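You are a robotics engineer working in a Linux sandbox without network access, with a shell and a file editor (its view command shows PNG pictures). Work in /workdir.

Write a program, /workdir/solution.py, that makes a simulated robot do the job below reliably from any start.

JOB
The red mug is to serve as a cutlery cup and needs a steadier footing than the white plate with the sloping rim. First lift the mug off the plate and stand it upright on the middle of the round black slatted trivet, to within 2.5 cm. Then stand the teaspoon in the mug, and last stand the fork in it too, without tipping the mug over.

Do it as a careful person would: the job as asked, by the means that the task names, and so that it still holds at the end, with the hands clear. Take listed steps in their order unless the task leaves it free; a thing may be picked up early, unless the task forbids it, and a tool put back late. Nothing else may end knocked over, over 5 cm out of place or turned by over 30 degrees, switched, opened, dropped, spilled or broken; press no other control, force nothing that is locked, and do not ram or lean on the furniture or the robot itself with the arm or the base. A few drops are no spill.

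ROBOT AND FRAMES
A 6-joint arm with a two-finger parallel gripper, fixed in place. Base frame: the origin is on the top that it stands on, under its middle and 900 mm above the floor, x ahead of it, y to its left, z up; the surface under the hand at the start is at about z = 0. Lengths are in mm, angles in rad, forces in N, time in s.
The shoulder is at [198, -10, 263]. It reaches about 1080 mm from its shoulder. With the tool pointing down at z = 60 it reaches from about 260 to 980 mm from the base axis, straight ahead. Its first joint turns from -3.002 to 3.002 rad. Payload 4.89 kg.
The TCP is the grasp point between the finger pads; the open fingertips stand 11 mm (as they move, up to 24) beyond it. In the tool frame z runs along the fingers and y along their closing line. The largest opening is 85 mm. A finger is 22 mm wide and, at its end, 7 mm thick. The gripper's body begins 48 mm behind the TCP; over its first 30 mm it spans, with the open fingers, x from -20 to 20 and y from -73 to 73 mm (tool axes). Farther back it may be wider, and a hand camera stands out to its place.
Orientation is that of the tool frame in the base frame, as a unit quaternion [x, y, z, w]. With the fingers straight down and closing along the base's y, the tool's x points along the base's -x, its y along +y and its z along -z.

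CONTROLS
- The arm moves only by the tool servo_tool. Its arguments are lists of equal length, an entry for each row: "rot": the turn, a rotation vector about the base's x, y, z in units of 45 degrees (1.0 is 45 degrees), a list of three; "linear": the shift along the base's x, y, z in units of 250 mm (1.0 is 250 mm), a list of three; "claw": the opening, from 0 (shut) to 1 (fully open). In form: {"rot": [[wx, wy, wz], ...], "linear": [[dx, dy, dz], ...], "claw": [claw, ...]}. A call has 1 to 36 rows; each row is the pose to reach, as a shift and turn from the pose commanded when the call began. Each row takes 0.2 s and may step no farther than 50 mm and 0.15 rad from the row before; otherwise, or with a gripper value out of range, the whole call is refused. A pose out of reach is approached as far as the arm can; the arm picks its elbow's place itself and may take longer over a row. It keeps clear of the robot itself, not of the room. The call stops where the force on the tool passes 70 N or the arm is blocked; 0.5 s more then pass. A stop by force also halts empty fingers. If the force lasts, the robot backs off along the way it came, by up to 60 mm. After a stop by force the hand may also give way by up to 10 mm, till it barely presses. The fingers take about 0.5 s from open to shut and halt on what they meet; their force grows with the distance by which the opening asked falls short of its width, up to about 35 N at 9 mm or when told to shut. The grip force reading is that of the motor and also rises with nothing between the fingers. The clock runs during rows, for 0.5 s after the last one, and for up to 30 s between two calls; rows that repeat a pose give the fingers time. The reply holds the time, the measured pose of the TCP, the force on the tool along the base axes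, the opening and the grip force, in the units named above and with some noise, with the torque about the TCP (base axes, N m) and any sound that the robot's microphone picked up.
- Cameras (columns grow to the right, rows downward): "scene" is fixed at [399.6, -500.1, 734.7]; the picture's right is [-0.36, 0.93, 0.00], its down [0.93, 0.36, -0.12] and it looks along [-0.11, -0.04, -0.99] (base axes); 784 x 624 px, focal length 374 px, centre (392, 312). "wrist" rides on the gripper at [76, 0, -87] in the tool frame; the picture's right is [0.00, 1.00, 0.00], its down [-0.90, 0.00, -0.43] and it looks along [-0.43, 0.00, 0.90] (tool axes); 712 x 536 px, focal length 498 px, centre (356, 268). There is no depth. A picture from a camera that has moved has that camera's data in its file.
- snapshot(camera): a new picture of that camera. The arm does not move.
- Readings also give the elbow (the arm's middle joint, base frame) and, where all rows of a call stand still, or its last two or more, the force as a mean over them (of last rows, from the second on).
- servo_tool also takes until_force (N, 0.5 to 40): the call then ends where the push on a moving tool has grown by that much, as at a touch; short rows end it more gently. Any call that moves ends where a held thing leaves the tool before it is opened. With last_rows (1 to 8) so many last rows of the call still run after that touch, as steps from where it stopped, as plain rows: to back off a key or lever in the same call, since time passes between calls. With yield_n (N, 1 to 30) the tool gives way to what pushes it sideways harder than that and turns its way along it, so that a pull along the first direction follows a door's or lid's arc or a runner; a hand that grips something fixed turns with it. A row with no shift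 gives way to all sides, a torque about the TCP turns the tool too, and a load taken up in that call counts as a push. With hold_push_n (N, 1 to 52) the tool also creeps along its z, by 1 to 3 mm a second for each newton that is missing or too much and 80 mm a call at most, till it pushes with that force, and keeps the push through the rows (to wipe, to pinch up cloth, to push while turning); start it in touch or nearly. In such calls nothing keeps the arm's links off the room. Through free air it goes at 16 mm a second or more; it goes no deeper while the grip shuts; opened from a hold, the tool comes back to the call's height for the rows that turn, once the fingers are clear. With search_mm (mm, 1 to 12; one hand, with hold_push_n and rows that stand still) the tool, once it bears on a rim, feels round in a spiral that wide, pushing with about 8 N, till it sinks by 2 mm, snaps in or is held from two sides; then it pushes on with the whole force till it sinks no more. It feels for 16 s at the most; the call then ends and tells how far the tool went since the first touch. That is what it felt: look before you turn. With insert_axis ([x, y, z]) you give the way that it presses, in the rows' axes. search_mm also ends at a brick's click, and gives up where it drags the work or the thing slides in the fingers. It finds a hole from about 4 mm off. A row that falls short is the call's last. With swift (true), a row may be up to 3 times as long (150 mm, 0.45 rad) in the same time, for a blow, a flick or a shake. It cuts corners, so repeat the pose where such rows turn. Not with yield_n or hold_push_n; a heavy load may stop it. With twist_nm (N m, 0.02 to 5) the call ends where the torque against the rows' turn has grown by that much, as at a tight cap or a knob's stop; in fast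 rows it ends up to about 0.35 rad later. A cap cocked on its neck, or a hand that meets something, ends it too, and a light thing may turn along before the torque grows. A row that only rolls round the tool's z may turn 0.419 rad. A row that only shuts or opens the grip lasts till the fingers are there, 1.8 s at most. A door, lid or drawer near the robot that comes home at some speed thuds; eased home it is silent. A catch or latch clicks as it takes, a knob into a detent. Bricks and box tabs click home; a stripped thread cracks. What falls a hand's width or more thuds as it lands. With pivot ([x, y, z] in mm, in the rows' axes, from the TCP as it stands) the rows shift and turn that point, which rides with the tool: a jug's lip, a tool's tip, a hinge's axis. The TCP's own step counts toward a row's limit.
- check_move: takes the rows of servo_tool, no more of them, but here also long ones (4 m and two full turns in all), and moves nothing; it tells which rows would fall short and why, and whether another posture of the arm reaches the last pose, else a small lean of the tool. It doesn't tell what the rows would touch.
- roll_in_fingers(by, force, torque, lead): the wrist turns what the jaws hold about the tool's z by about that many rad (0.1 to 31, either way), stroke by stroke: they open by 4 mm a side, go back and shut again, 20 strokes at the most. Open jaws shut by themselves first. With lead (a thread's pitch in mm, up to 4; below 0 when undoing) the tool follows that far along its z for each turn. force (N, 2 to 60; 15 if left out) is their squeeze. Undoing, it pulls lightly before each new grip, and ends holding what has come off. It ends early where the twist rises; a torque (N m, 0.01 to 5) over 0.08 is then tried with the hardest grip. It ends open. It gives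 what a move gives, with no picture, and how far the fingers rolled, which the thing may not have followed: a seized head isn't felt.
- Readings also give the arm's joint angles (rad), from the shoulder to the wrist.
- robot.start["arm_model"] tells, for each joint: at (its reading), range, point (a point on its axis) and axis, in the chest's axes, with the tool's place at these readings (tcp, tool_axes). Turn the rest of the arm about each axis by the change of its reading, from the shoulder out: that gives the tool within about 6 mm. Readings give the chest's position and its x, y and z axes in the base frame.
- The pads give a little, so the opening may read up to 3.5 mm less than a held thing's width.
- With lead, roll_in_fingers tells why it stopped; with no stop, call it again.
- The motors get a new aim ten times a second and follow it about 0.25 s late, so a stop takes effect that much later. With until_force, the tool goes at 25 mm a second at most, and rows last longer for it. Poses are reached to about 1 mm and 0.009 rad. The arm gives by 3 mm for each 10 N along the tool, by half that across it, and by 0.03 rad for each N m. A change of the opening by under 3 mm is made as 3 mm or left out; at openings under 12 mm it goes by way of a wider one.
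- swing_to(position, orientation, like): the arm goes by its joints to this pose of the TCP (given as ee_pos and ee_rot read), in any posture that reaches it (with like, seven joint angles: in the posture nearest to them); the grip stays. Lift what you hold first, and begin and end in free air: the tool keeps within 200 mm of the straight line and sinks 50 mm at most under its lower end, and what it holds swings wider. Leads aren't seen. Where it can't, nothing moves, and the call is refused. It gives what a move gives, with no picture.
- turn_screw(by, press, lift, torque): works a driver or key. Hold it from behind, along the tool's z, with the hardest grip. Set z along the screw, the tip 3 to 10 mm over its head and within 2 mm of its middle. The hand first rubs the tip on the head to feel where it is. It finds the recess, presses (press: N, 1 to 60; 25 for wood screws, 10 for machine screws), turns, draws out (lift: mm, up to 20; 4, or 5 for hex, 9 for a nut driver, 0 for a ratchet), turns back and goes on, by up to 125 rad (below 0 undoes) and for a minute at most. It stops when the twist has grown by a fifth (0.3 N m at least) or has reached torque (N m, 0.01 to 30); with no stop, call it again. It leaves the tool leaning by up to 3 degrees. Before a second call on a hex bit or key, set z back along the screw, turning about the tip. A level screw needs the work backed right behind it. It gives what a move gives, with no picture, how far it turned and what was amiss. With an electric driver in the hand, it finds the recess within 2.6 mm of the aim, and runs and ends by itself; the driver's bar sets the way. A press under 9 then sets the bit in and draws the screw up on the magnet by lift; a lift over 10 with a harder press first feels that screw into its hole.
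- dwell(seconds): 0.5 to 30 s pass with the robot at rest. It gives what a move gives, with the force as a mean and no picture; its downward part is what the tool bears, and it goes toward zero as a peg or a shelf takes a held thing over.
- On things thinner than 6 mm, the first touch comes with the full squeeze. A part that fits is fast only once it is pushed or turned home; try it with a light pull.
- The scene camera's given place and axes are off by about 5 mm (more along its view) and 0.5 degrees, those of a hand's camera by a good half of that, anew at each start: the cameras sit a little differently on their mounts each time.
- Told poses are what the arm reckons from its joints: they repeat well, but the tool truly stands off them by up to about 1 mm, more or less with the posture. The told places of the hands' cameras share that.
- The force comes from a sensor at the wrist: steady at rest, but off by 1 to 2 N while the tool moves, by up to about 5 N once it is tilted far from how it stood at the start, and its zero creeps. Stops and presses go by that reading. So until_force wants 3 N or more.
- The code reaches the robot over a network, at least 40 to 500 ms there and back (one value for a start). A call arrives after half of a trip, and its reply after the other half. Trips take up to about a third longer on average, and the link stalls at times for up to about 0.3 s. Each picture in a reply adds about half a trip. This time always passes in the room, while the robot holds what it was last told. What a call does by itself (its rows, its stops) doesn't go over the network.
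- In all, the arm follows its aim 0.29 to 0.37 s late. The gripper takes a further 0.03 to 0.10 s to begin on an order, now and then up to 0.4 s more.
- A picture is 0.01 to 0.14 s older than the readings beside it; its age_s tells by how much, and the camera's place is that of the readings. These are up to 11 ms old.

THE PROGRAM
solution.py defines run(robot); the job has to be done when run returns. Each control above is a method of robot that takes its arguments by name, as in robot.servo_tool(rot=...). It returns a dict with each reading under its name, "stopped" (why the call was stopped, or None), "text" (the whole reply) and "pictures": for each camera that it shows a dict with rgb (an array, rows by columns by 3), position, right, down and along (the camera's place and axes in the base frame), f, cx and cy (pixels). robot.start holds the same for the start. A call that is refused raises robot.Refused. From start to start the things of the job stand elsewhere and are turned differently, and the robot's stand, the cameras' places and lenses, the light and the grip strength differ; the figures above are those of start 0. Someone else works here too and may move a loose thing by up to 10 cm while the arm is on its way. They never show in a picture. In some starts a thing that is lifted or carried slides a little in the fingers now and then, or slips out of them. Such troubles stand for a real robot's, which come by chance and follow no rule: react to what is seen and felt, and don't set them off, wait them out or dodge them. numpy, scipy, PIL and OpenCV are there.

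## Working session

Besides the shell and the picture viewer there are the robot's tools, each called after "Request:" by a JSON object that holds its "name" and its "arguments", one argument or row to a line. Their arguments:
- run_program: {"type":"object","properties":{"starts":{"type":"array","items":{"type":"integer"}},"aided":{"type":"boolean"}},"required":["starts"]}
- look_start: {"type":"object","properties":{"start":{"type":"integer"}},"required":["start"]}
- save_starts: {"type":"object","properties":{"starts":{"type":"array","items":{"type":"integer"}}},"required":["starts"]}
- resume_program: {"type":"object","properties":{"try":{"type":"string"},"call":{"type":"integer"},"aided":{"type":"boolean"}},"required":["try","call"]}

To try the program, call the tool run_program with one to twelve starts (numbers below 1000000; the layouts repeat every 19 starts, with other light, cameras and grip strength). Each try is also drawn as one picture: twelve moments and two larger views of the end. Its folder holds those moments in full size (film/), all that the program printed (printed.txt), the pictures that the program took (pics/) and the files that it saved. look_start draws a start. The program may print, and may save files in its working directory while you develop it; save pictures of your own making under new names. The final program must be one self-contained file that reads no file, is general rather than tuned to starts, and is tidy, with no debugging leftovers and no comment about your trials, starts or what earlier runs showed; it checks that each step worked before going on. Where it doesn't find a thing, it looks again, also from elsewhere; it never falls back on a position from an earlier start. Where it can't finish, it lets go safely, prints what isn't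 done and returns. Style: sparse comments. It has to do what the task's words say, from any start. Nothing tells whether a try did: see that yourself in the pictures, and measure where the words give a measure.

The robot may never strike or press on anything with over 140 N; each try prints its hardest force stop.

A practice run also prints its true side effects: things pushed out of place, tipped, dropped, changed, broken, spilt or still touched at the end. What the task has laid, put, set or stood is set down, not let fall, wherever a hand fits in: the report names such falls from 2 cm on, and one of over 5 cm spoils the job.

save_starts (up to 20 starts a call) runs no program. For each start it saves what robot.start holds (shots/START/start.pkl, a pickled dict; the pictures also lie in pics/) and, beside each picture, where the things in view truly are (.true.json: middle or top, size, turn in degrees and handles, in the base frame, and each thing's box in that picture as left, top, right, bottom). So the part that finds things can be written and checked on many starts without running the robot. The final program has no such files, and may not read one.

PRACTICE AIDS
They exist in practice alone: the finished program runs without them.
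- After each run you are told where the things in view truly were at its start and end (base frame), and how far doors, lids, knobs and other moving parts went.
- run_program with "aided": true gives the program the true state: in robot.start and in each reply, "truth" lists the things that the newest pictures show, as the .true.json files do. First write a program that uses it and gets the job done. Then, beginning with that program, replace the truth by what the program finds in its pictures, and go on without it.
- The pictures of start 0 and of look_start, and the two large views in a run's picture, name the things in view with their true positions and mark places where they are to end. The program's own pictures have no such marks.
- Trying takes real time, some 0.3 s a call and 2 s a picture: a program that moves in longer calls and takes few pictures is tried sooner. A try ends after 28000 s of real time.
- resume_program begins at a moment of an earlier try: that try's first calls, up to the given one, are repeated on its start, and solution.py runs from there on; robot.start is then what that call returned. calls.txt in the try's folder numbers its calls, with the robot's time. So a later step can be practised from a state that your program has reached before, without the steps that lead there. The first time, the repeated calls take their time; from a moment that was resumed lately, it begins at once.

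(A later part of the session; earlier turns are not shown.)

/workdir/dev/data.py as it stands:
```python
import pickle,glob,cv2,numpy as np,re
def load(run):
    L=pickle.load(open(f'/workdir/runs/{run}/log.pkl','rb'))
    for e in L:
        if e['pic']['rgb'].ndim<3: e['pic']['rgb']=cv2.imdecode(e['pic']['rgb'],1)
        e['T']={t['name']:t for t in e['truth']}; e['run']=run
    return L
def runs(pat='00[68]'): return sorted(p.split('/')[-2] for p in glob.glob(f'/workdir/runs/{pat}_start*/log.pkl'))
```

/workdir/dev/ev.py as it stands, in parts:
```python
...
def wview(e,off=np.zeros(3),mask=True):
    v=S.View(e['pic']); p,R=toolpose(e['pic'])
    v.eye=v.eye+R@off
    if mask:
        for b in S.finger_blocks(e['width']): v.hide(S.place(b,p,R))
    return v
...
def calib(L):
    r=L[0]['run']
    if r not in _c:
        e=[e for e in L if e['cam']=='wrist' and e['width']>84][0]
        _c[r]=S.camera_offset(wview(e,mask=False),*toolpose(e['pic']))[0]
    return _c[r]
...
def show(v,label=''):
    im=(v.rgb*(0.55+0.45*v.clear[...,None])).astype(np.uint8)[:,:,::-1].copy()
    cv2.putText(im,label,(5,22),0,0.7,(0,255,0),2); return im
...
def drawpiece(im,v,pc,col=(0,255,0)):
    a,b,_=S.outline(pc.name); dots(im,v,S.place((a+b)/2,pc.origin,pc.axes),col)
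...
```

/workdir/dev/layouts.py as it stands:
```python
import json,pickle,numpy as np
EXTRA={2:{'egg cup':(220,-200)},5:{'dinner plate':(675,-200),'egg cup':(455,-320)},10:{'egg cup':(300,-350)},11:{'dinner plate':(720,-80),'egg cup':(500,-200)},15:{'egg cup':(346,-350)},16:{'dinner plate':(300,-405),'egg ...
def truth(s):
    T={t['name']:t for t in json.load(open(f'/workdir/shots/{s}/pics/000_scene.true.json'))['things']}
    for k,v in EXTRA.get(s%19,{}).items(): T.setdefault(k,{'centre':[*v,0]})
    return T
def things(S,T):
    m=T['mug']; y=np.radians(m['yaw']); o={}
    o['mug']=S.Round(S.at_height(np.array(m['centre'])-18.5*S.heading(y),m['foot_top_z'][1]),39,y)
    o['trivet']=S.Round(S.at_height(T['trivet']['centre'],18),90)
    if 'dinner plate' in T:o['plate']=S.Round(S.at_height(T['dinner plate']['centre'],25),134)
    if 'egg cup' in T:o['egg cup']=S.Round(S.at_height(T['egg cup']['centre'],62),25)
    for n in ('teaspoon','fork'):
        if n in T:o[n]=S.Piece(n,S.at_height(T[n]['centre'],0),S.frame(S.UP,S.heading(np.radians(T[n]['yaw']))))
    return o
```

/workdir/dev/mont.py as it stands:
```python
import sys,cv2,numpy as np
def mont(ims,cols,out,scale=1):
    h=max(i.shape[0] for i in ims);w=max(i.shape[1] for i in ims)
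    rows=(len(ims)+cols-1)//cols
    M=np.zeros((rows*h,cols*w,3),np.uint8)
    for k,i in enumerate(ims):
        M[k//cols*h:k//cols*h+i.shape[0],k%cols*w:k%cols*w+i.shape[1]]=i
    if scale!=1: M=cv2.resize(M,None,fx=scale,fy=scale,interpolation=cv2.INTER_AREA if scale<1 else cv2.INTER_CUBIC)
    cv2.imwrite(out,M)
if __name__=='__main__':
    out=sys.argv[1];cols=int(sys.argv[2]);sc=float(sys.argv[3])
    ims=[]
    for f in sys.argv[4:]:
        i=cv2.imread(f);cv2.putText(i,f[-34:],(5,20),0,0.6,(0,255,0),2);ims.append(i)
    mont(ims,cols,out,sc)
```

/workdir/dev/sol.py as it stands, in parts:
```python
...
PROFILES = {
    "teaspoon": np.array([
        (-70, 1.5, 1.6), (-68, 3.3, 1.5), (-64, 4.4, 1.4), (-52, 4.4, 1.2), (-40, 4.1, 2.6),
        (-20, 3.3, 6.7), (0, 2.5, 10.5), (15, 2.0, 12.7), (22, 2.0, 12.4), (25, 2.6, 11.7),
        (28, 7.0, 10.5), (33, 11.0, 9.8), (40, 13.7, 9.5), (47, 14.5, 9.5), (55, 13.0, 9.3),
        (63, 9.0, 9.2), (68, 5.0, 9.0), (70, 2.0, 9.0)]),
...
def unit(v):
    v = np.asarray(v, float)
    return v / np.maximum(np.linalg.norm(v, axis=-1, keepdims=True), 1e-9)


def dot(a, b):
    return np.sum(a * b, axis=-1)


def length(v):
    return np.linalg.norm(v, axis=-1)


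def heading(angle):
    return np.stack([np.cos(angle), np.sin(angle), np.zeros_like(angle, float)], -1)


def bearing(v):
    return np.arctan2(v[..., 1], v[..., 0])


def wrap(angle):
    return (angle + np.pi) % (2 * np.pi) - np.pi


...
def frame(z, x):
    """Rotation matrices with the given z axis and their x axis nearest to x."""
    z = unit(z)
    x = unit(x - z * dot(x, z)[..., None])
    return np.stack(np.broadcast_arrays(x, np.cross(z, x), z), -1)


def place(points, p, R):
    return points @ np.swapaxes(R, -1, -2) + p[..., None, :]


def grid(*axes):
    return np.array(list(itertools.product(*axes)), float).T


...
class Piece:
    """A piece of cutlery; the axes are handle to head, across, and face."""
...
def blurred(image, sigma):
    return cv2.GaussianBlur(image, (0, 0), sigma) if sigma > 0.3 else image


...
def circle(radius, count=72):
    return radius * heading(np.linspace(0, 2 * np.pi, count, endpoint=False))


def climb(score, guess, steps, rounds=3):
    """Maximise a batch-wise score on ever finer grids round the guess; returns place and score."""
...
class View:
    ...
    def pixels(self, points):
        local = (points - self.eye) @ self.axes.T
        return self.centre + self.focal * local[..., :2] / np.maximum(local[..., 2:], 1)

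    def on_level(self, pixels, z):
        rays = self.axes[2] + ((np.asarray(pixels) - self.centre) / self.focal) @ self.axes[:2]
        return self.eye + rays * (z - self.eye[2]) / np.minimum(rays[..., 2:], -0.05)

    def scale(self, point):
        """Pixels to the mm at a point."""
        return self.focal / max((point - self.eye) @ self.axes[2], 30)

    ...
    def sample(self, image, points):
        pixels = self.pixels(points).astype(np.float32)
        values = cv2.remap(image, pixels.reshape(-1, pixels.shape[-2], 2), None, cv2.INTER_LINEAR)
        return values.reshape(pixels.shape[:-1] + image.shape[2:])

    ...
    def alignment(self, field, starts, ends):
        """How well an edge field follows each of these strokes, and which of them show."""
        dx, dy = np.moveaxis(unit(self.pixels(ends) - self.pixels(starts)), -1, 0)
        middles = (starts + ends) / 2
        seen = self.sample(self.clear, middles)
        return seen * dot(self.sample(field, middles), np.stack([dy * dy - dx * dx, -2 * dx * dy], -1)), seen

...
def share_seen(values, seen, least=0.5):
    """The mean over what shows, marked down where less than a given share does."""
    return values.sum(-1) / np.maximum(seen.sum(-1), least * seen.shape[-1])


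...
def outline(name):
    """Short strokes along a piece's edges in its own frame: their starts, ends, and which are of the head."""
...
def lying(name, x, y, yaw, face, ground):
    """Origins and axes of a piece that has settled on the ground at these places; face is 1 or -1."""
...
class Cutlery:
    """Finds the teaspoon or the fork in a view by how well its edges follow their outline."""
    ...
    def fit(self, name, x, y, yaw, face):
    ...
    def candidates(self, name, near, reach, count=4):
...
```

View /workdir/dev/a.png

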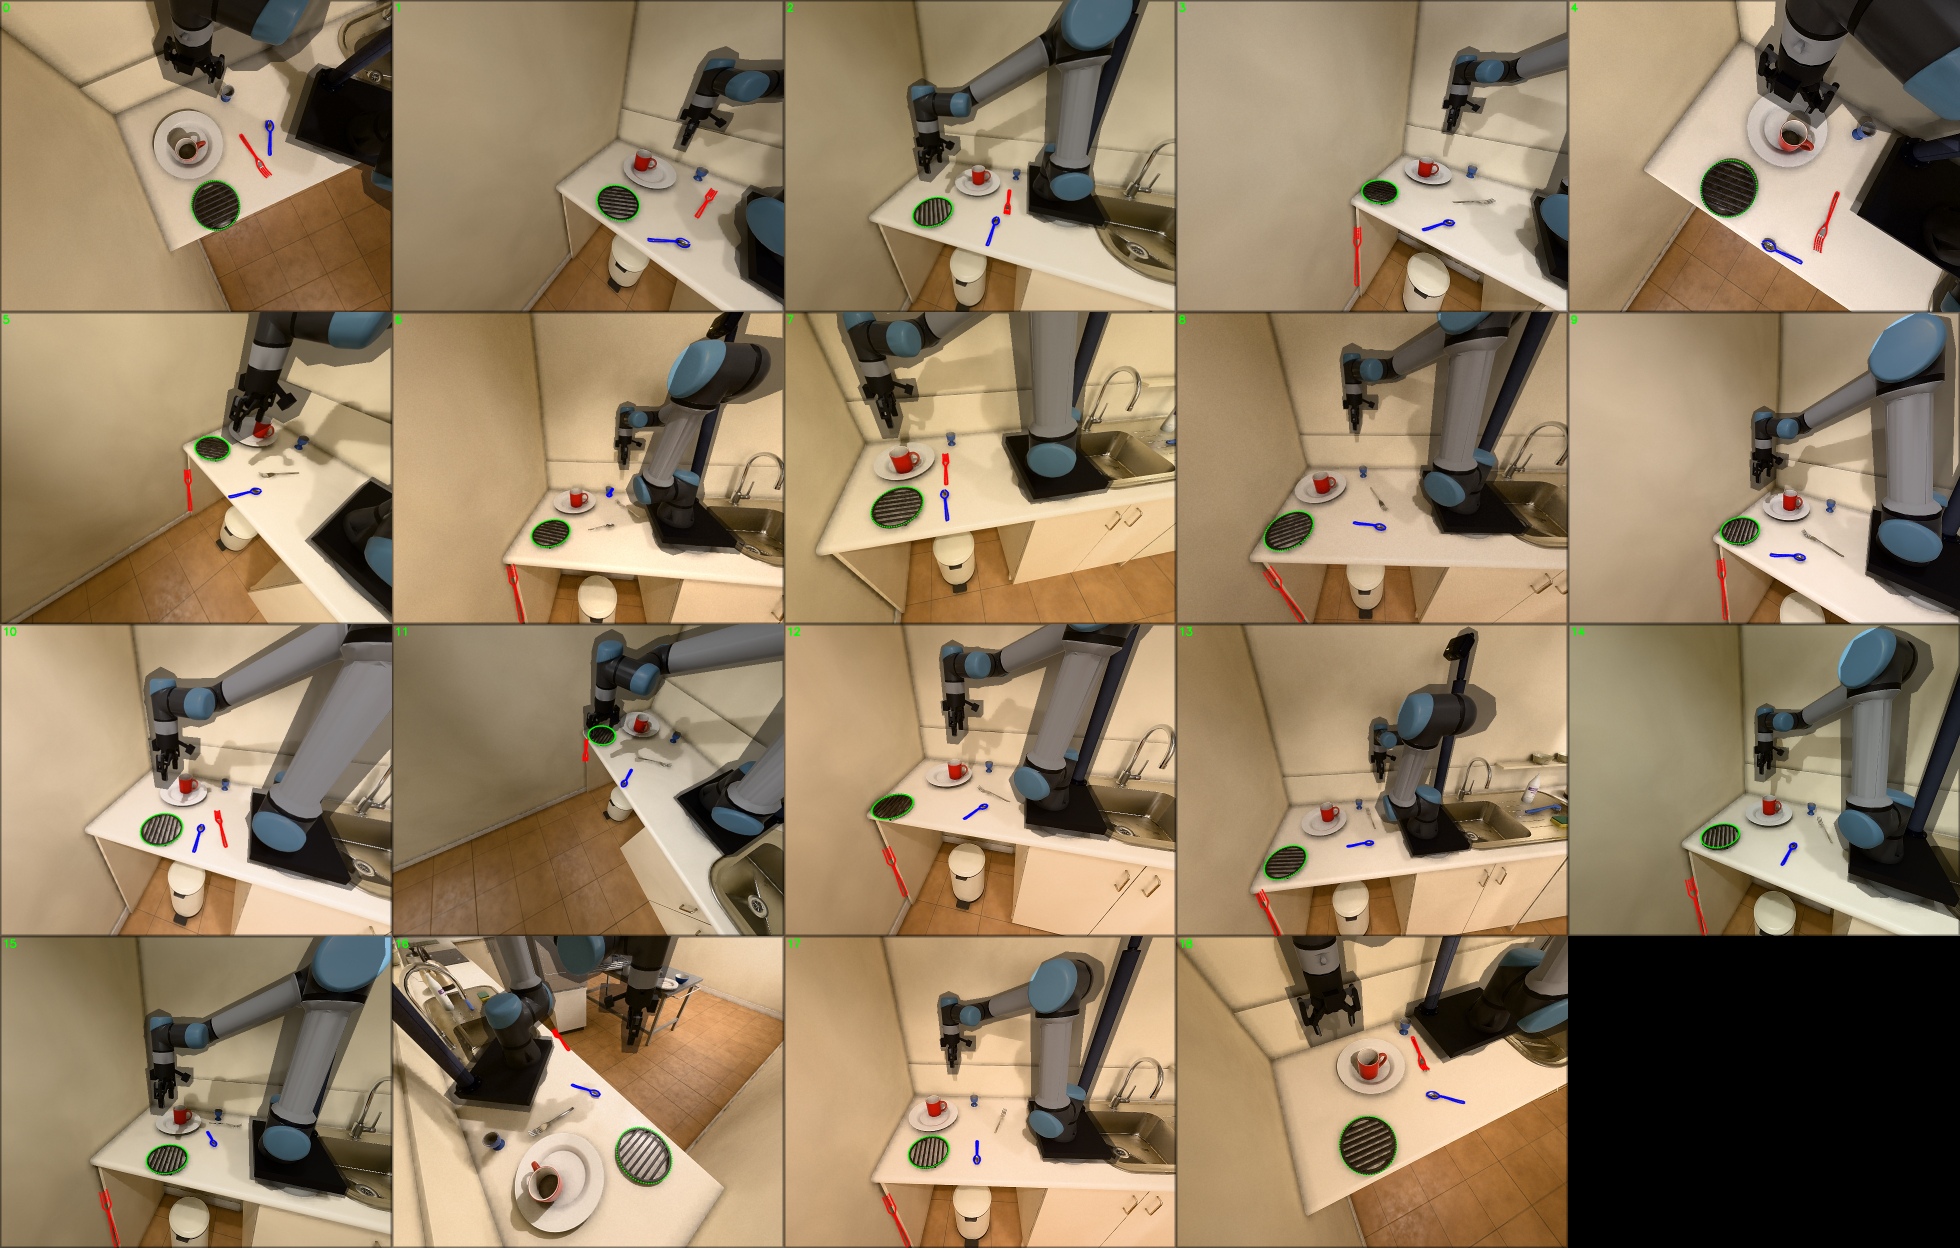

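```bash
cd /workdir/dev; cat > t10.py <<'E'
from ev import *
from multiprocessing import Pool
cv2.setNumThreads(1)
def work(r):
    L=load(r); off=calib(L); out=[]
    for i,e in enumerate(L):
        if e['cam']!='wrist' or e['tag'] not in('trivet','mug','mug check','teaspoon','fork'): continue
        v=wview(e,off); C=S.Cutlery(v,flat); mid=v.on_level(v.centre,0)
        for n in ('teaspoon','fork'):
            t=e['T'].get(n)
            for c in C.candidates(n,mid,330,3):
                pc,f=C.fit(n,*c[:3],1)
                if t and t['tilt']<25:
                    d=(pc.origin-t['centre'])@S.frame(S.UP,S.heading(np.radians(t['yaw']))); dy=np.degrees(S.wrap(S.bearing(pc.axes[:,0])-np.radians(t['yaw'])))
                else: d=np.full(3,999.); dy=999
                out.append((r,i,e['tag'],n,c[3],f,d[:2],dy,pc))
    return out
if __name__=='__main__':
    with Pool(2) as P: R=sum(P.map(work,runs()),[])
    pickle.dump(R,open('t10.pkl','wb'))
E
time python t10.py; cat > t11.py <<'E'
from ev import *
R=pickle.load(open('t10.pkl','rb'))
Q=lambda f:np.sqrt(max(f[0],0)*max(f[1],0))-0.7*f[2]
import collections
G=collections.defaultdict(list)
for x in R: G[x[:4]].append(x)
good=[];bad=[]
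for k,xs in G.items():
    x=max(xs,key=lambda x:Q(x[5])); ok=S.length(x[6])<12 and abs(x[7])<8
    (good if ok else bad).append(x)
fmt=lambda x:f"{x[0]} {x[1]} {x[2]}/{x[3]} c{x[4]:.2f} Q{Q(x[5]):.2f} {np.array(x[5])*100} {x[6]} {x[7]:.0f}"
print(len(good),len(bad))
for x in sorted(good,key=lambda x:Q(x[5]))[:14]: print('good',fmt(x))
for x in sorted(bad,key=lambda x:-Q(x[5]))[:22]: print('bad',fmt(x))
for x in bad:
    if x[2]==x[3]: print('MISS',fmt(x))
for n in ('teaspoon','fork'):
    E=np.array([np.r_[x[6],x[7]] for x in good if x[3]==n and x[2]==n]); print(n,E.mean(0),E.std(0),np.abs(E).max(0),min(Q(x[5]) for x in good if x[3]==n and x[2]==n))
E
python t11.py
```

```text
58 162
good 008_start18 1 mug/fork c0.30 Q0.49 [84.3 30.4  2.8 51.7] [-1.2 -0.1] -0
good 008_start6 23 fork/fork c0.48 Q0.56 [ 69.5  70.7  19.7 100. ] [-3.4 -4. ] 3
good 008_start12 15 teaspoon/teaspoon c0.47 Q0.60 [ 62.6  71.7  10.2 100. ] [5.1 3. ] -1
good 006_start15 9 teaspoon/teaspoon c0.41 Q0.60 [ 62.7  71.1   9.1 100. ] [0.8 2.9] 1
good 006_start6 16 fork/fork c0.51 Q0.61 [ 57.4  84.   11.7 100. ] [1.2 0. ] 0
good 008_start13 18 fork/fork c0.47 Q0.61 [ 57.6  80.9  10.1 100. ] [-1.  -0.8] -0
good 006_start2 9 teaspoon/fork c0.31 Q0.62 [77.3 51.8  2.3 60. ] [0.2 0.3] 0
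good 008_start6 18 fork/fork c0.43 Q0.63 [ 75.6  77.5  19.9 100. ] [-2.9 -1.3] 0
good 008_start18 21 teaspoon/teaspoon c0.34 Q0.63 [ 61.2  71.2   3.9 100. ] [ 1.6 -6.3] -2
good 006_start1 16 fork/fork c0.54 Q0.63 [ 56.   89.   10.5 100. ] [-2.1  0.6] 0
good 008_start5 15 teaspoon/teaspoon c0.48 Q0.64 [ 61.1  78.2   7.5 100. ] [3.  2.9] -1
good 006_start4 9 teaspoon/teaspoon c0.56 Q0.64 [ 60.7  73.4   4.1 100. ] [-1.2 -5. ] -3
good 008_start2 11 teaspoon/fork c0.32 Q0.65 [74.8 58.6  2.2 60.3] [0.2 0.2] 0
good 008_start12 10 teaspoon/fork c0.38 Q0.65 [66.9 75.5  8.7 89.7] [-1.7  1.2] 0
bad 008_start5 9 mug check/teaspoon c0.35 Q0.64 [67.3 92.5 21.6 63.1] [108.7 507. ] -148
bad 008_start10 9 mug check/fork c0.51 Q0.63 [60.1 83.1 10.8 88.1] [-163.7  382.3] -22
bad 006_start4 8 mug check/fork c0.38 Q0.58 [55.1 85.8 15.4 75.4] [ 258.6 -385.8] 173
bad 008_start9 23 teaspoon/fork c0.44 Q0.52 [46.5 73.9  9.5 73.8] [ 46.4 336.4] -79
bad 008_start9 31 fork/teaspoon c0.50 Q0.52 [ 57.6  89.5  28.4 100. ] [999. 999.] 999
bad 008_start12 23 fork/teaspoon c0.46 Q0.52 [ 59.3  84.1  26.9 100. ] [999. 999.] 999
bad 006_start3 16 fork/teaspoon c0.50 Q0.52 [ 58.8  84.3  26.9 100. ] [999. 999.] 999
bad 008_start9 17 mug check/fork c0.42 Q0.51 [53.4 75.5 18.5 81.5] [435.4   3.5] 108
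bad 006_start15 1 mug/teaspoon c0.39 Q0.51 [43.4 64.7  3.5 75.6] [-252.6  -29.2] 33
bad 008_start14 1 mug/teaspoon c0.40 Q0.50 [43.7 64.5  4.  73.2] [349.7 161.5] -113
bad 008_start5 1 mug/fork c0.42 Q0.50 [45.8 79.6 14.6 72.2] [ 115.6 -425.2] 34
bad 008_start6 0 trivet/fork c0.36 Q0.49 [39.5 78.9  9.8 73.4] [-143.   612.9] -40
bad 006_start6 0 trivet/fork c0.36 Q0.49 [41.4 76.  10.7 78.3] [-134.8  606.4] -41
bad 008_start10 0 trivet/fork c0.43 Q0.48 [51.9 76.5 21.1 85.4] [-162.6  367. ] -22
bad 006_start15 16 fork/teaspoon c0.44 Q0.48 [ 51.   83.2  24.3 100. ] [999. 999.] 999
bad 008_start10 1 mug/teaspoon c0.38 Q0.48 [49.1 62.5 10.4 76.4] [398.1  86.9] -121
bad 008_start8 18 fork/teaspoon c0.50 Q0.48 [ 50.5  84.8  25.5 100. ] [999. 999.] 999
bad 008_start14 23 fork/teaspoon c0.48 Q0.48 [ 59.3  77.2  28.7 100. ] [999. 999.] 999
bad 006_start15 8 mug check/fork c0.44 Q0.48 [50.5 74.8 20.  84.9] [-274.8 -553.9] 86
bad 008_start12 9 mug check/fork c0.40 Q0.47 [54.8 86.5 30.7 77. ] [508.  180.8] 118
bad 008_start9 9 mug/teaspoon c0.41 Q0.47 [39.9 59.5  2.6 78.3] [ 64.2 413.6] -52
bad 008_start16 9 mug check/fork c0.41 Q0.47 [43.9 68.6 11.6 82.8] [-410.7  310.4] 0
MISS 008_start18 38 fork/fork c0.51 Q0.44 [57.9 41.5  6.8 86.5] [999. 999.] 999
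MISS 008_start18 43 fork/fork c0.34 Q0.25 [ 25.6  37.3   8.7 100. ] [999. 999.] 999
MISS 008_start18 48 fork/fork c0.34 Q0.33 [20.2 69.5  5.9 85.7] [999. 999.] 999
teaspoon [ 0.3  0.2 -0.1] [1.6 2.7 1.6] [5.1 6.3 3.2] 0.5986209061170964
fork [-0.7 -0.2  0.2] [1.5 1.2 0.8] [3.4 4.  2.6] 0.5634568691553701
real	2m28.594s
user	4m21.798s
sys	0m0.733s
```

```bash
cd /workdir/dev; cat > t12.py <<'E'
from ev import *
R=pickle.load(open('t10.pkl','rb'))
Q=lambda f:np.sqrt(max(f[0],0)*max(f[1],0))-0.7*f[2]
keys=[('008_start6',23,'fork'),('008_start12',15,'teaspoon'),('006_start15',9,'teaspoon'),('008_start18',21,'teaspoon'),('006_start4',9,'teaspoon'),('008_start5',15,'teaspoon'),('008_start5',9,'teaspoon'),('008_start10',9,'fork'),('006_start4',8,'fork'),('008_start18',38,'fork'),('006_start6',16,'fork'),('008_start13',18,'fork')]
ims=[]
for r,i,n in keys:
    L=load(r); v=wview(L[i],calib(L)); x=max([x for x in R if x[0]==r and x[1]==i and x[3]==n],key=lambda x:Q(x[5]))
    im=show(v); drawpiece(im,v,x[8]); u=np.clip(v.pixels(x[8].origin),[190,190],[712-190,536-190]).astype(int)
    im=im[u[1]-190:u[1]+190,u[0]-190:u[0]+190].copy(); cv2.putText(im,f'{r} {i} {Q(x[5]):.2f}',(5,22),0,0.6,(255,0,0),2); ims.append(im)
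mont(ims,4,'a.png',1.25)
E
python t12.py
```

```text
(no output)
```

View /workdir/dev/a.png

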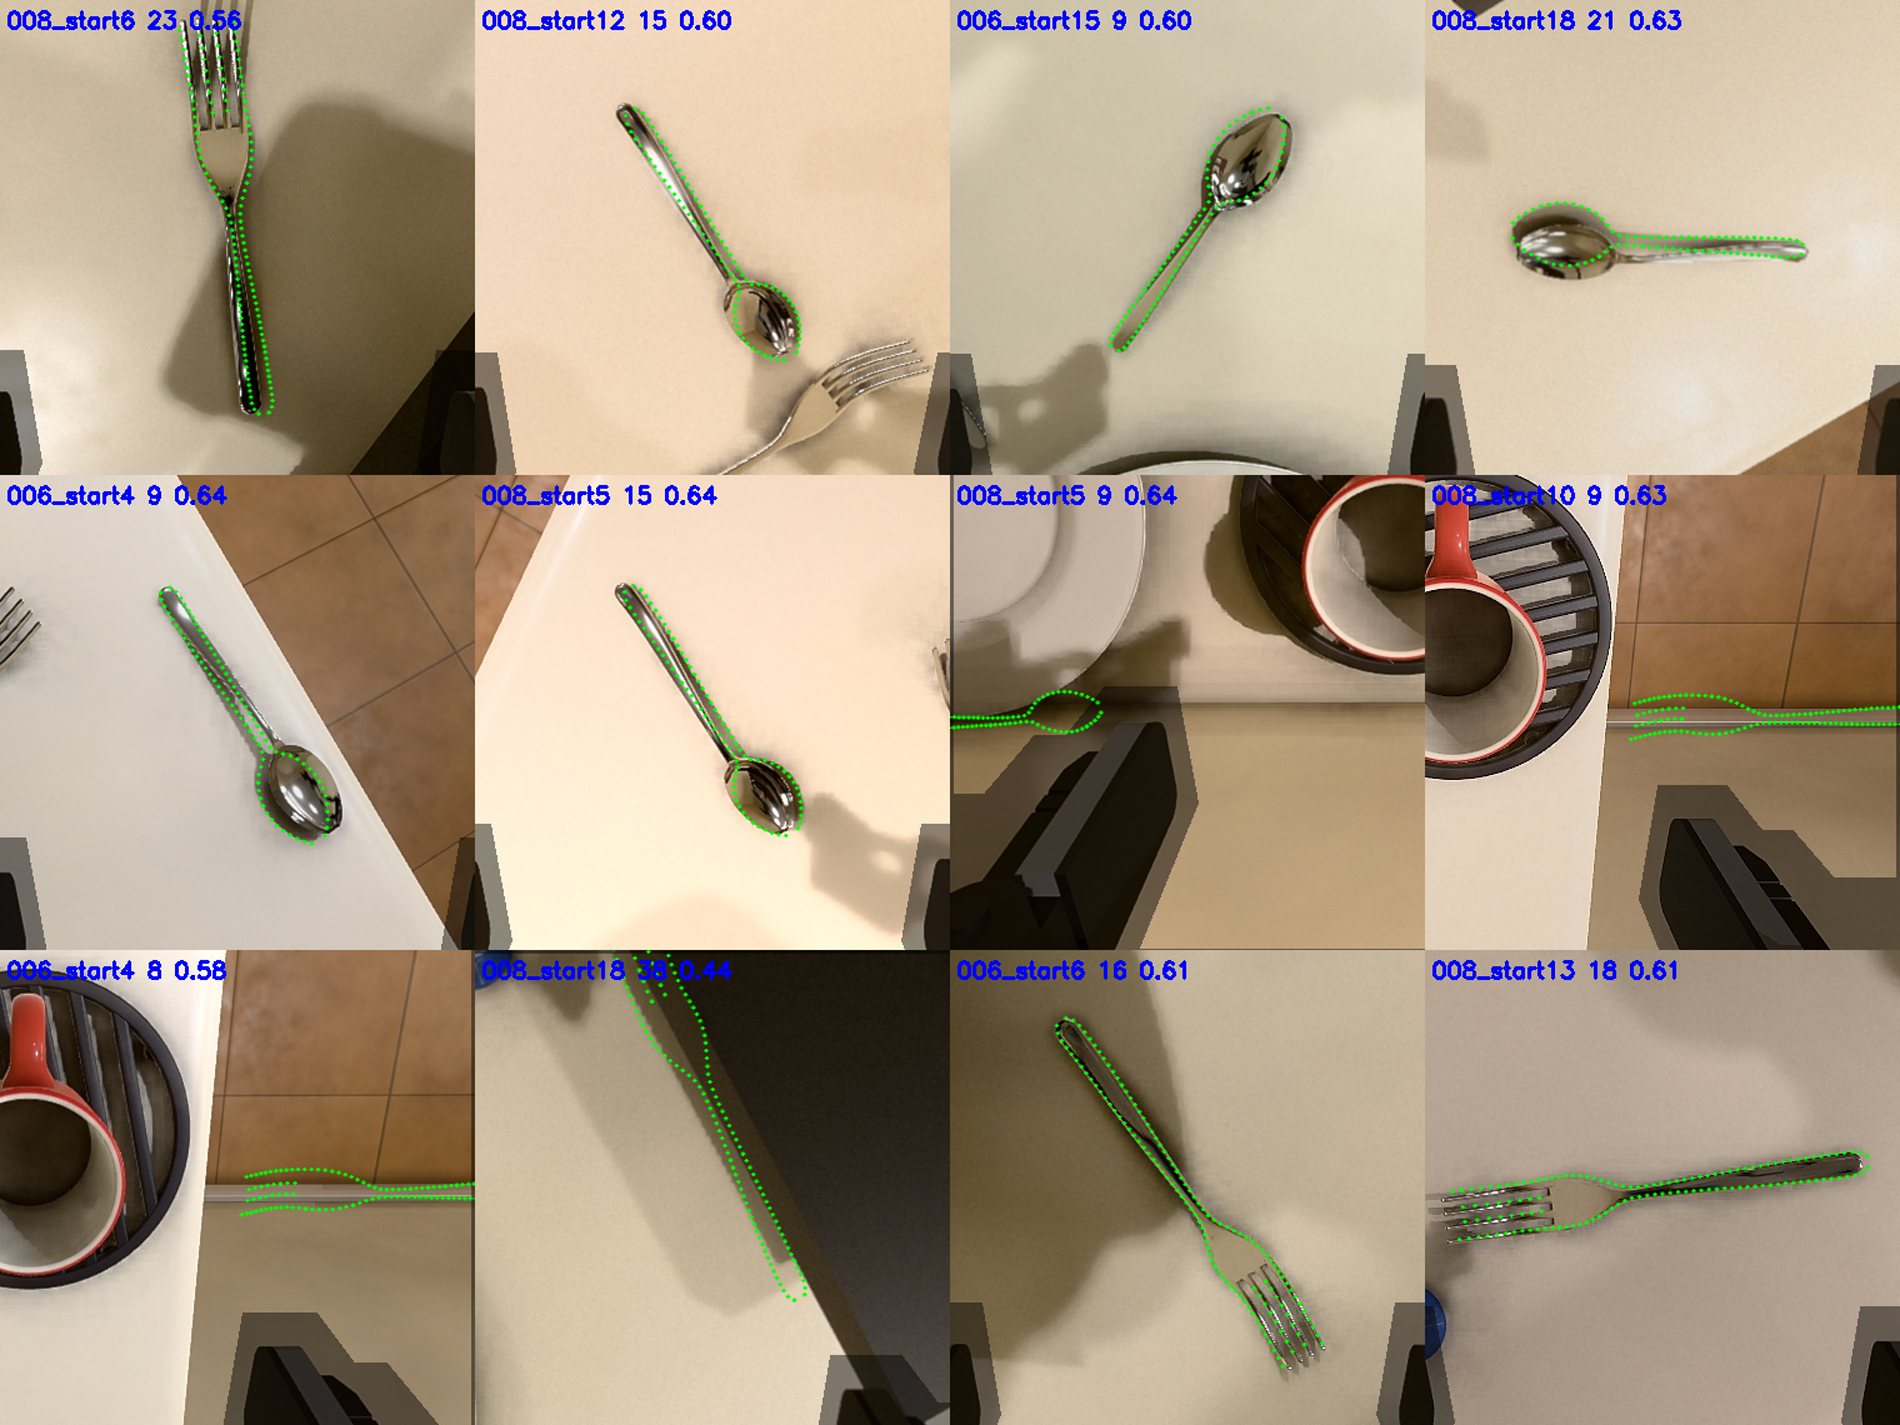

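```bash
cd /workdir/dev; cat > t13.py <<'E'
from ev import *
from multiprocessing import Pool
import collections,functools
cv2.setNumThreads(1)
R=pickle.load(open('t10.pkl','rb'))
G=collections.defaultdict(lambda:collections.defaultdict(list))
for x in R: G[x[0]][(x[1],x[3])].append(x)
def field(rgb,s1,s2,k,a):
    level=np.log(rgb.mean(-1)+20)
    g=[np.dstack([cv2.Scharr(S.blurred(level,s),cv2.CV_32F,dx,1-dx,scale=1/32) for dx in(1,0)]) for s in(s1,s2)]
    m=S.length(g[0]); u=g[0]/(m[...,None]+1e-9)
    sharp=np.maximum(m-a*np.abs(S.dot(g[1],u))-1.5*np.median(m),0)
    w=sharp/(sharp+k)
    return np.dstack([(u[...,0]**2-u[...,1]**2)*w,2*u[...,0]*u[...,1]*w]).astype(np.float32)
@functools.cache
def shape(name,gap):
    a,b,head=S.outline(name)
    t=S.unit((b-a)*[1,1,0]); side=np.sign(a[:,1]+b[:,1])[:,None]
    n=np.c_[-t[:,1],t[:,0],0*t[:,0]]*side
    outer=~((a[:,0]>55)&(np.abs(a[:,1])<3.5)&(name=='fork'))
    halo=((a+b)/2+gap*n)[outer]
    L=S.PROFILES[name][-1,0]
    ends=S.grid(np.r_[-L-np.array([5,9,13,17]),L+np.array([6,10,14,18])],(-4,0,4),[0]).T
    ends[:,2]=np.interp(ends[:,0],*S.PROFILES[name][:,::2].T)
    return a,b,head,halo,ends
def fit(v,F,name,x,y,yaw,P):
    half=S.PROFILES[name][-1,0]; scale=v.scale(np.array([x,y,0])); guess=np.array([x,y,yaw])
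    a,b,head,halo,ends=shape(name,P['gap'])
    for blur,step,rounds in ((1.2,1.5,1),(P['blur'],0.5,2)):
        f=S.blurred(F,blur*scale); en=S.length(f)*v.clear
        def parts(poses):
            o,A=S.lying(name,*poses.T,1,flat)
            val,seen=v.alignment(f,S.place(a,o,A),S.place(b,o,A))
            h=[S.share_seen(v.sample(en,S.place(q,o,A)),v.sample(v.clear,S.place(q,o,A)),0.3) for q in (halo,ends)]
            return S.share_seen(val[:,head],seen[:,head],0.4),S.share_seen(val[:,~head],seen[:,~head],0.4),h[0],h[1],seen.mean(-1)
        def score(poses):
            p=parts(poses); return 0.5*(p[0]+p[1])-P['lam']*p[2]-0.1*p[3]
        guess,_=S.climb(score,guess,np.array([1,1,1.3/half])*step,rounds)
    o,A=S.lying(name,*guess[:,None],1,flat)
    return S.Piece(name,o[0],A[0]),np.array(parts(guess[None]))[:,0]
Q=lambda f:np.sqrt(max(f[0],0)*max(f[1],0))-0.5*f[2]-0.5*f[3]
def work(args):
    r,P=args; L=load(r); off=calib(L); out=[]
    for (i,n),xs in G[r].items():
        e=L[i]; v=wview(e,off); F=field(v.rgb,P['s1'],P['s2'],P['k'],P['a']); t=e['T'].get(n); best=None
        for x in xs:
            pc,f=fit(v,F,n,*x[8].origin[:2],S.bearing(x[8].axes[:,0]),P)
            if best is None or Q(f)>Q(best[1]): best=(pc,f)
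        pc,f=best
        if t and t['tilt']<25:
            d=(pc.origin-t['centre'])@S.frame(S.UP,S.heading(np.radians(t['yaw']))); dy=np.degrees(S.wrap(S.bearing(pc.axes[:,0])-np.radians(t['yaw'])))
        else: d=np.full(3,999.); dy=999
        out.append((r,i,e['tag'],n,0,f,d[:2],dy,pc))
    return out
base=dict(s1=0.8,s2=2.5,k=0.015,a=1.0,gap=3.0,blur=0.5,lam=0.5)
if __name__=='__main__':
  for ch in eval(sys.argv[1]):
    P={**base,**ch}
    with Pool(2) as pool: X=sum(pool.map(work,[(r,P) for r in runs()]),[])
    good=[x for x in X if S.length(x[6])<12 and abs(x[7])<8 and x[5][4]>0.85]; bad=[x for x in X if not(S.length(x[6])<12 and abs(x[7])<8)]
    print(ch,len(good),'good',np.sort([Q(x[5]) for x in good])[[0,1,2,4,8,20]]*100,'bad',np.sort([Q(x[5]) for x in bad])[::-1][[0,1,2,4,8,20]]*100)
    for n in ('teaspoon','fork'):
        E=np.array([np.r_[x[6],x[7]] for x in good if x[3]==n]); print('    ',n,E.mean(0),E.std(0),np.abs(E).max(0))
    pickle.dump(X,open('t13.pkl','wb'))
E
time python t13.py "[{},{'k':0.04},{'lam':0.0},{'lam':1.0},{'a':0},{'a':1.5}]"
```

```text
{} 50 good [30.  33.6 34.3 35.7 40.9 45.9] bad [30.6 29.2 29.2 26.1 23.7 20.5]
     teaspoon [-0.   0.2 -0.1] [1.6 1.2 1. ] [4.9 2.2 2.5]
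     fork [-0.2 -0.   0.1] [1.6 1.1 0.4] [3.8 2.9 0.9]
{'k': 0.04} 50 good [22.8 26.7 29.1 30.2 32.8 39.1] bad [27.2 25.1 25.1 21.5 19.3 16.1]
     teaspoon [-0.   0.3 -0.1] [1.6 1.2 0.9] [4.9 2.9 2.5]
     fork [-0.2 -0.   0.1] [1.5 1.  0.5] [3.1 2.4 1.3]
{'lam': 0.0} 50 good [29.9 33.5 34.  35.7 40.6 45.9] bad [29.8 28.7 28.7 26.  23.8 20.7]
     teaspoon [ 0.   0.2 -0.1] [1.6 1.2 1. ] [5.1 2.3 2.7]
     fork [-0.2 -0.1  0. ] [1.5 1.1 0.5] [2.8 2.4 1.8]
{'lam': 1.0} 50 good [30.  33.6 33.8 35.7 40.9 45.9] bad [30.  29.6 29.6 26.1 24.1 20.6]
     teaspoon [-0.   0.2 -0.1] [1.6 1.2 1. ] [4.9 2.2 2.6]
     fork [-0.5 -0.1  0.1] [1.6 1.2 0.4] [3.3 2.8 1.2]
{'a': 0} 49 good [24.3 25.3 25.3 30.2 36.8 43.4] bad [38.2 34.7 34.4 30.  27.5 25.3]
     teaspoon [0.1 0.3 0. ] [2.1 2.7 1.7] [5.1 6.3 3.5]
     fork [-0.3 -0.1  0. ] [1.5 1.1 0.7] [2.8 2.5 1.7]
{'a': 1.5} 50 good [21.3 23.2 26.  27.4 33.2 40.3] bad [29.2 27.3 27.3 21.9 20.1 16.9]
     teaspoon [-0.2  0.2 -0.3] [1.3 1.2 1.3] [4.4 2.9 4.4]
     fork [-0.3 -0.   0.1] [1.5 1.1 0.4] [3.1 2.5 1.1]
real	3m12.557s
user	5m39.847s
sys	0m4.725s
```

```bash
cd /workdir/dev; python t13.py "[{'k':0.01}]"; cat > t12.py <<'E'
from ev import *
from t13 import Q
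X=pickle.load(open('t13.pkl','rb'))
good=sorted([x for x in X if S.length(x[6])<12 and abs(x[7])<8 and x[5][4]>0.85],key=lambda x:Q(x[5]))[:5]
bad=sorted([x for x in X if not(S.length(x[6])<12 and abs(x[7])<8)],key=lambda x:-Q(x[5]))[:10]
ims=[]
for x in good+bad:
    r,i=x[:2]; print(r,i,x[3],round(Q(x[5])*100),x[5]*100)
    L=load(r); v=wview(L[i],calib(L))
    im=show(v); drawpiece(im,v,x[8]); u=np.clip(v.pixels(x[8].origin),[190,190],[712-190,536-190]).astype(int)
    im=im[u[1]-190:u[1]+190,u[0]-190:u[0]+190].copy(); cv2.putText(im,f'{r} {i} {Q(x[5]):.2f}',(5,22),0,0.6,(255,0,0),2); ims.append(im)
mont(ims,5,'a.png',1)
E
python t12.py
```

```text
{'k': 0.01} 50 good [32.4 35.7 35.9 37.6 43.3 48.8] bad [31.4 30.2 30.2 29.7 25.4 22.3]
     teaspoon [ 0.   0.2 -0.1] [1.7 1.3 1. ] [4.9 2.2 2.5]
     fork [-0.4 -0.   0.1] [1.7 1.1 0.4] [3.8 2.9 0.9]
008_start18 21 teaspoon 32 [ 39.5  40.4  15.3   0.  100. ]
008_start12 15 teaspoon 36 [ 40.   53.   12.    8.8 100. ]
008_start5 15 teaspoon 36 [ 39.9  54.1  19.8   1.4 100. ]
008_start5 10 teaspoon 36 [ 58.1  41.1  14.6  10.9 100. ]
008_start11 11 teaspoon 38 [ 51.1  48.4  15.2   9.2 100. ]
006_start4 0 fork 31 [ 54.9  41.8  31.5   1.5 100. ]
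006_start18 0 fork 30 [ 56.8  39.2  32.4   1.6 100. ]
008_start18 0 fork 30 [ 56.8  39.2  32.4   1.6 100. ]
008_start5 9 teaspoon 30 [25.  51.6 12.4  0.  62.8]
006_start6 0 fork 30 [24.3 63.3 17.8  1.4 77.8]
006_start15 1 teaspoon 28 [33.9 34.9 11.9  1.6 78. ]
008_start9 9 teaspoon 27 [31.2 35.7 12.5  1.  79.3]
008_start9 23 fork 26 [20.7 43.1  7.7  0.  74.6]
008_start8 9 fork 25 [20.3 62.  15.   5.  75.5]
008_start9 8 fork 25 [30.5 46.5 23.9  0.8 54.6]
```

View /workdir/dev/a.png

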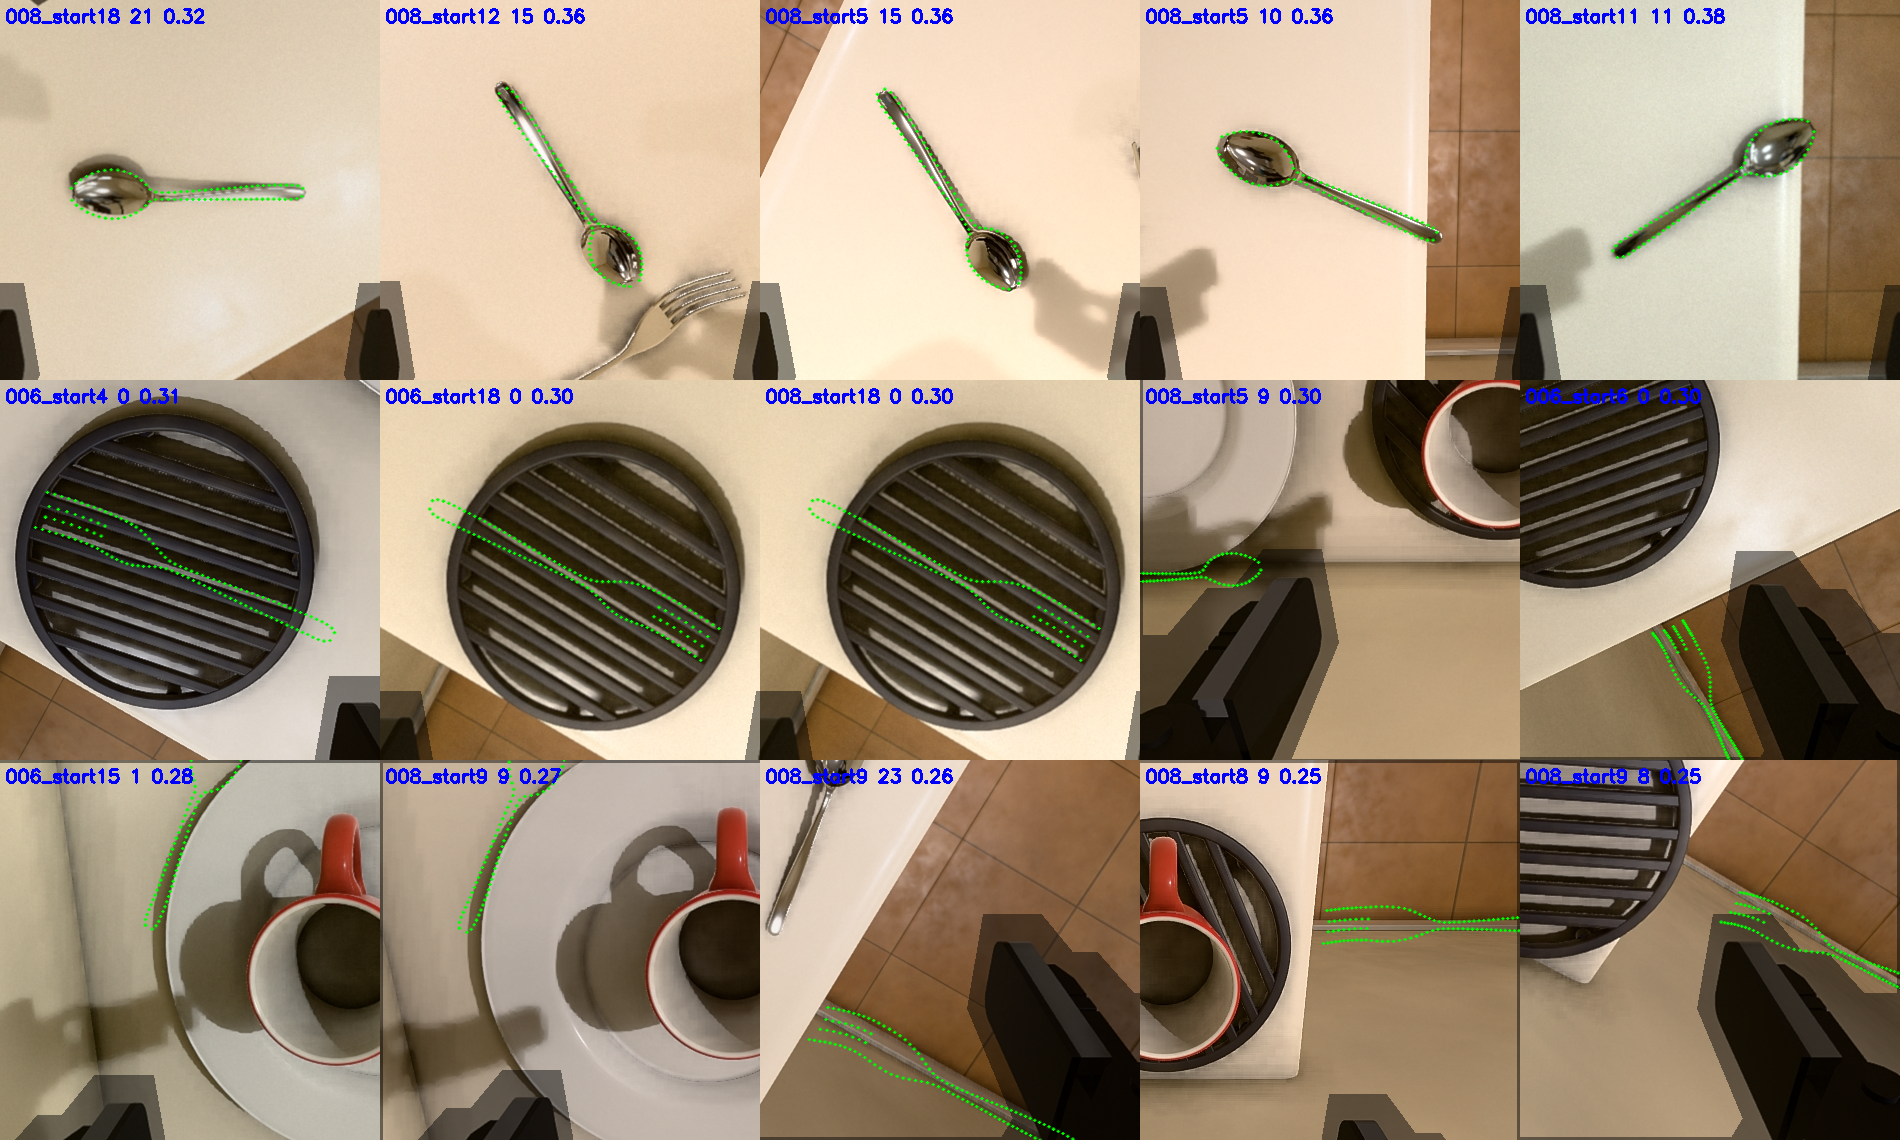

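```bash
cd /workdir/dev; cat > t14.py <<'E'
from ev import *
from t13 import Q,field
X=pickle.load(open('t13.pkl','rb'))
good=[x for x in X if S.length(x[6])<12 and abs(x[7])<8 and x[5][4]>0.95 and x[2]==x[3]]
ims=[];cache={}
for n in ('teaspoon','fork'):
    s,y=np.meshgrid(np.arange(-110,110,0.125),np.arange(-20,20,0.125)); h=np.interp(s,*S.PROFILES[n][:,::2].T)
    P=np.dstack([s,y,h]); acc=[];ac2=[]
    for x in good:
        if x[3]!=n or Q(x[5])<0.45: continue
        L=load(x[0]); v=wview(L[x[1]],calib(L)); pc=x[8]; W=P@pc.axes.T+pc.origin
        acc.append(v.sample(S.length(field(v.rgb,0.6,2.5,0.03,1.0)),W)); g=v.sample(v.rgb.mean(-1),W); ac2.append(g/np.median(g))
    print(n,len(acc))
    for A in (np.mean(acc,0)*350,np.mean(ac2,0)*220):
        im=cv2.cvtColor(np.clip(A,0,255).astype(np.uint8),cv2.COLOR_GRAY2BGR)
        a,b,_=S.outline(n)
        for q in a: cv2.circle(im,(int((q[0]+110)*8),int((q[1]+20)*8)),2,(0,0,255),-1)
        ims.append(im)
mont(ims,1,'a.png')
E
python t14.py
```

```text
teaspoon 14
fork 18
```

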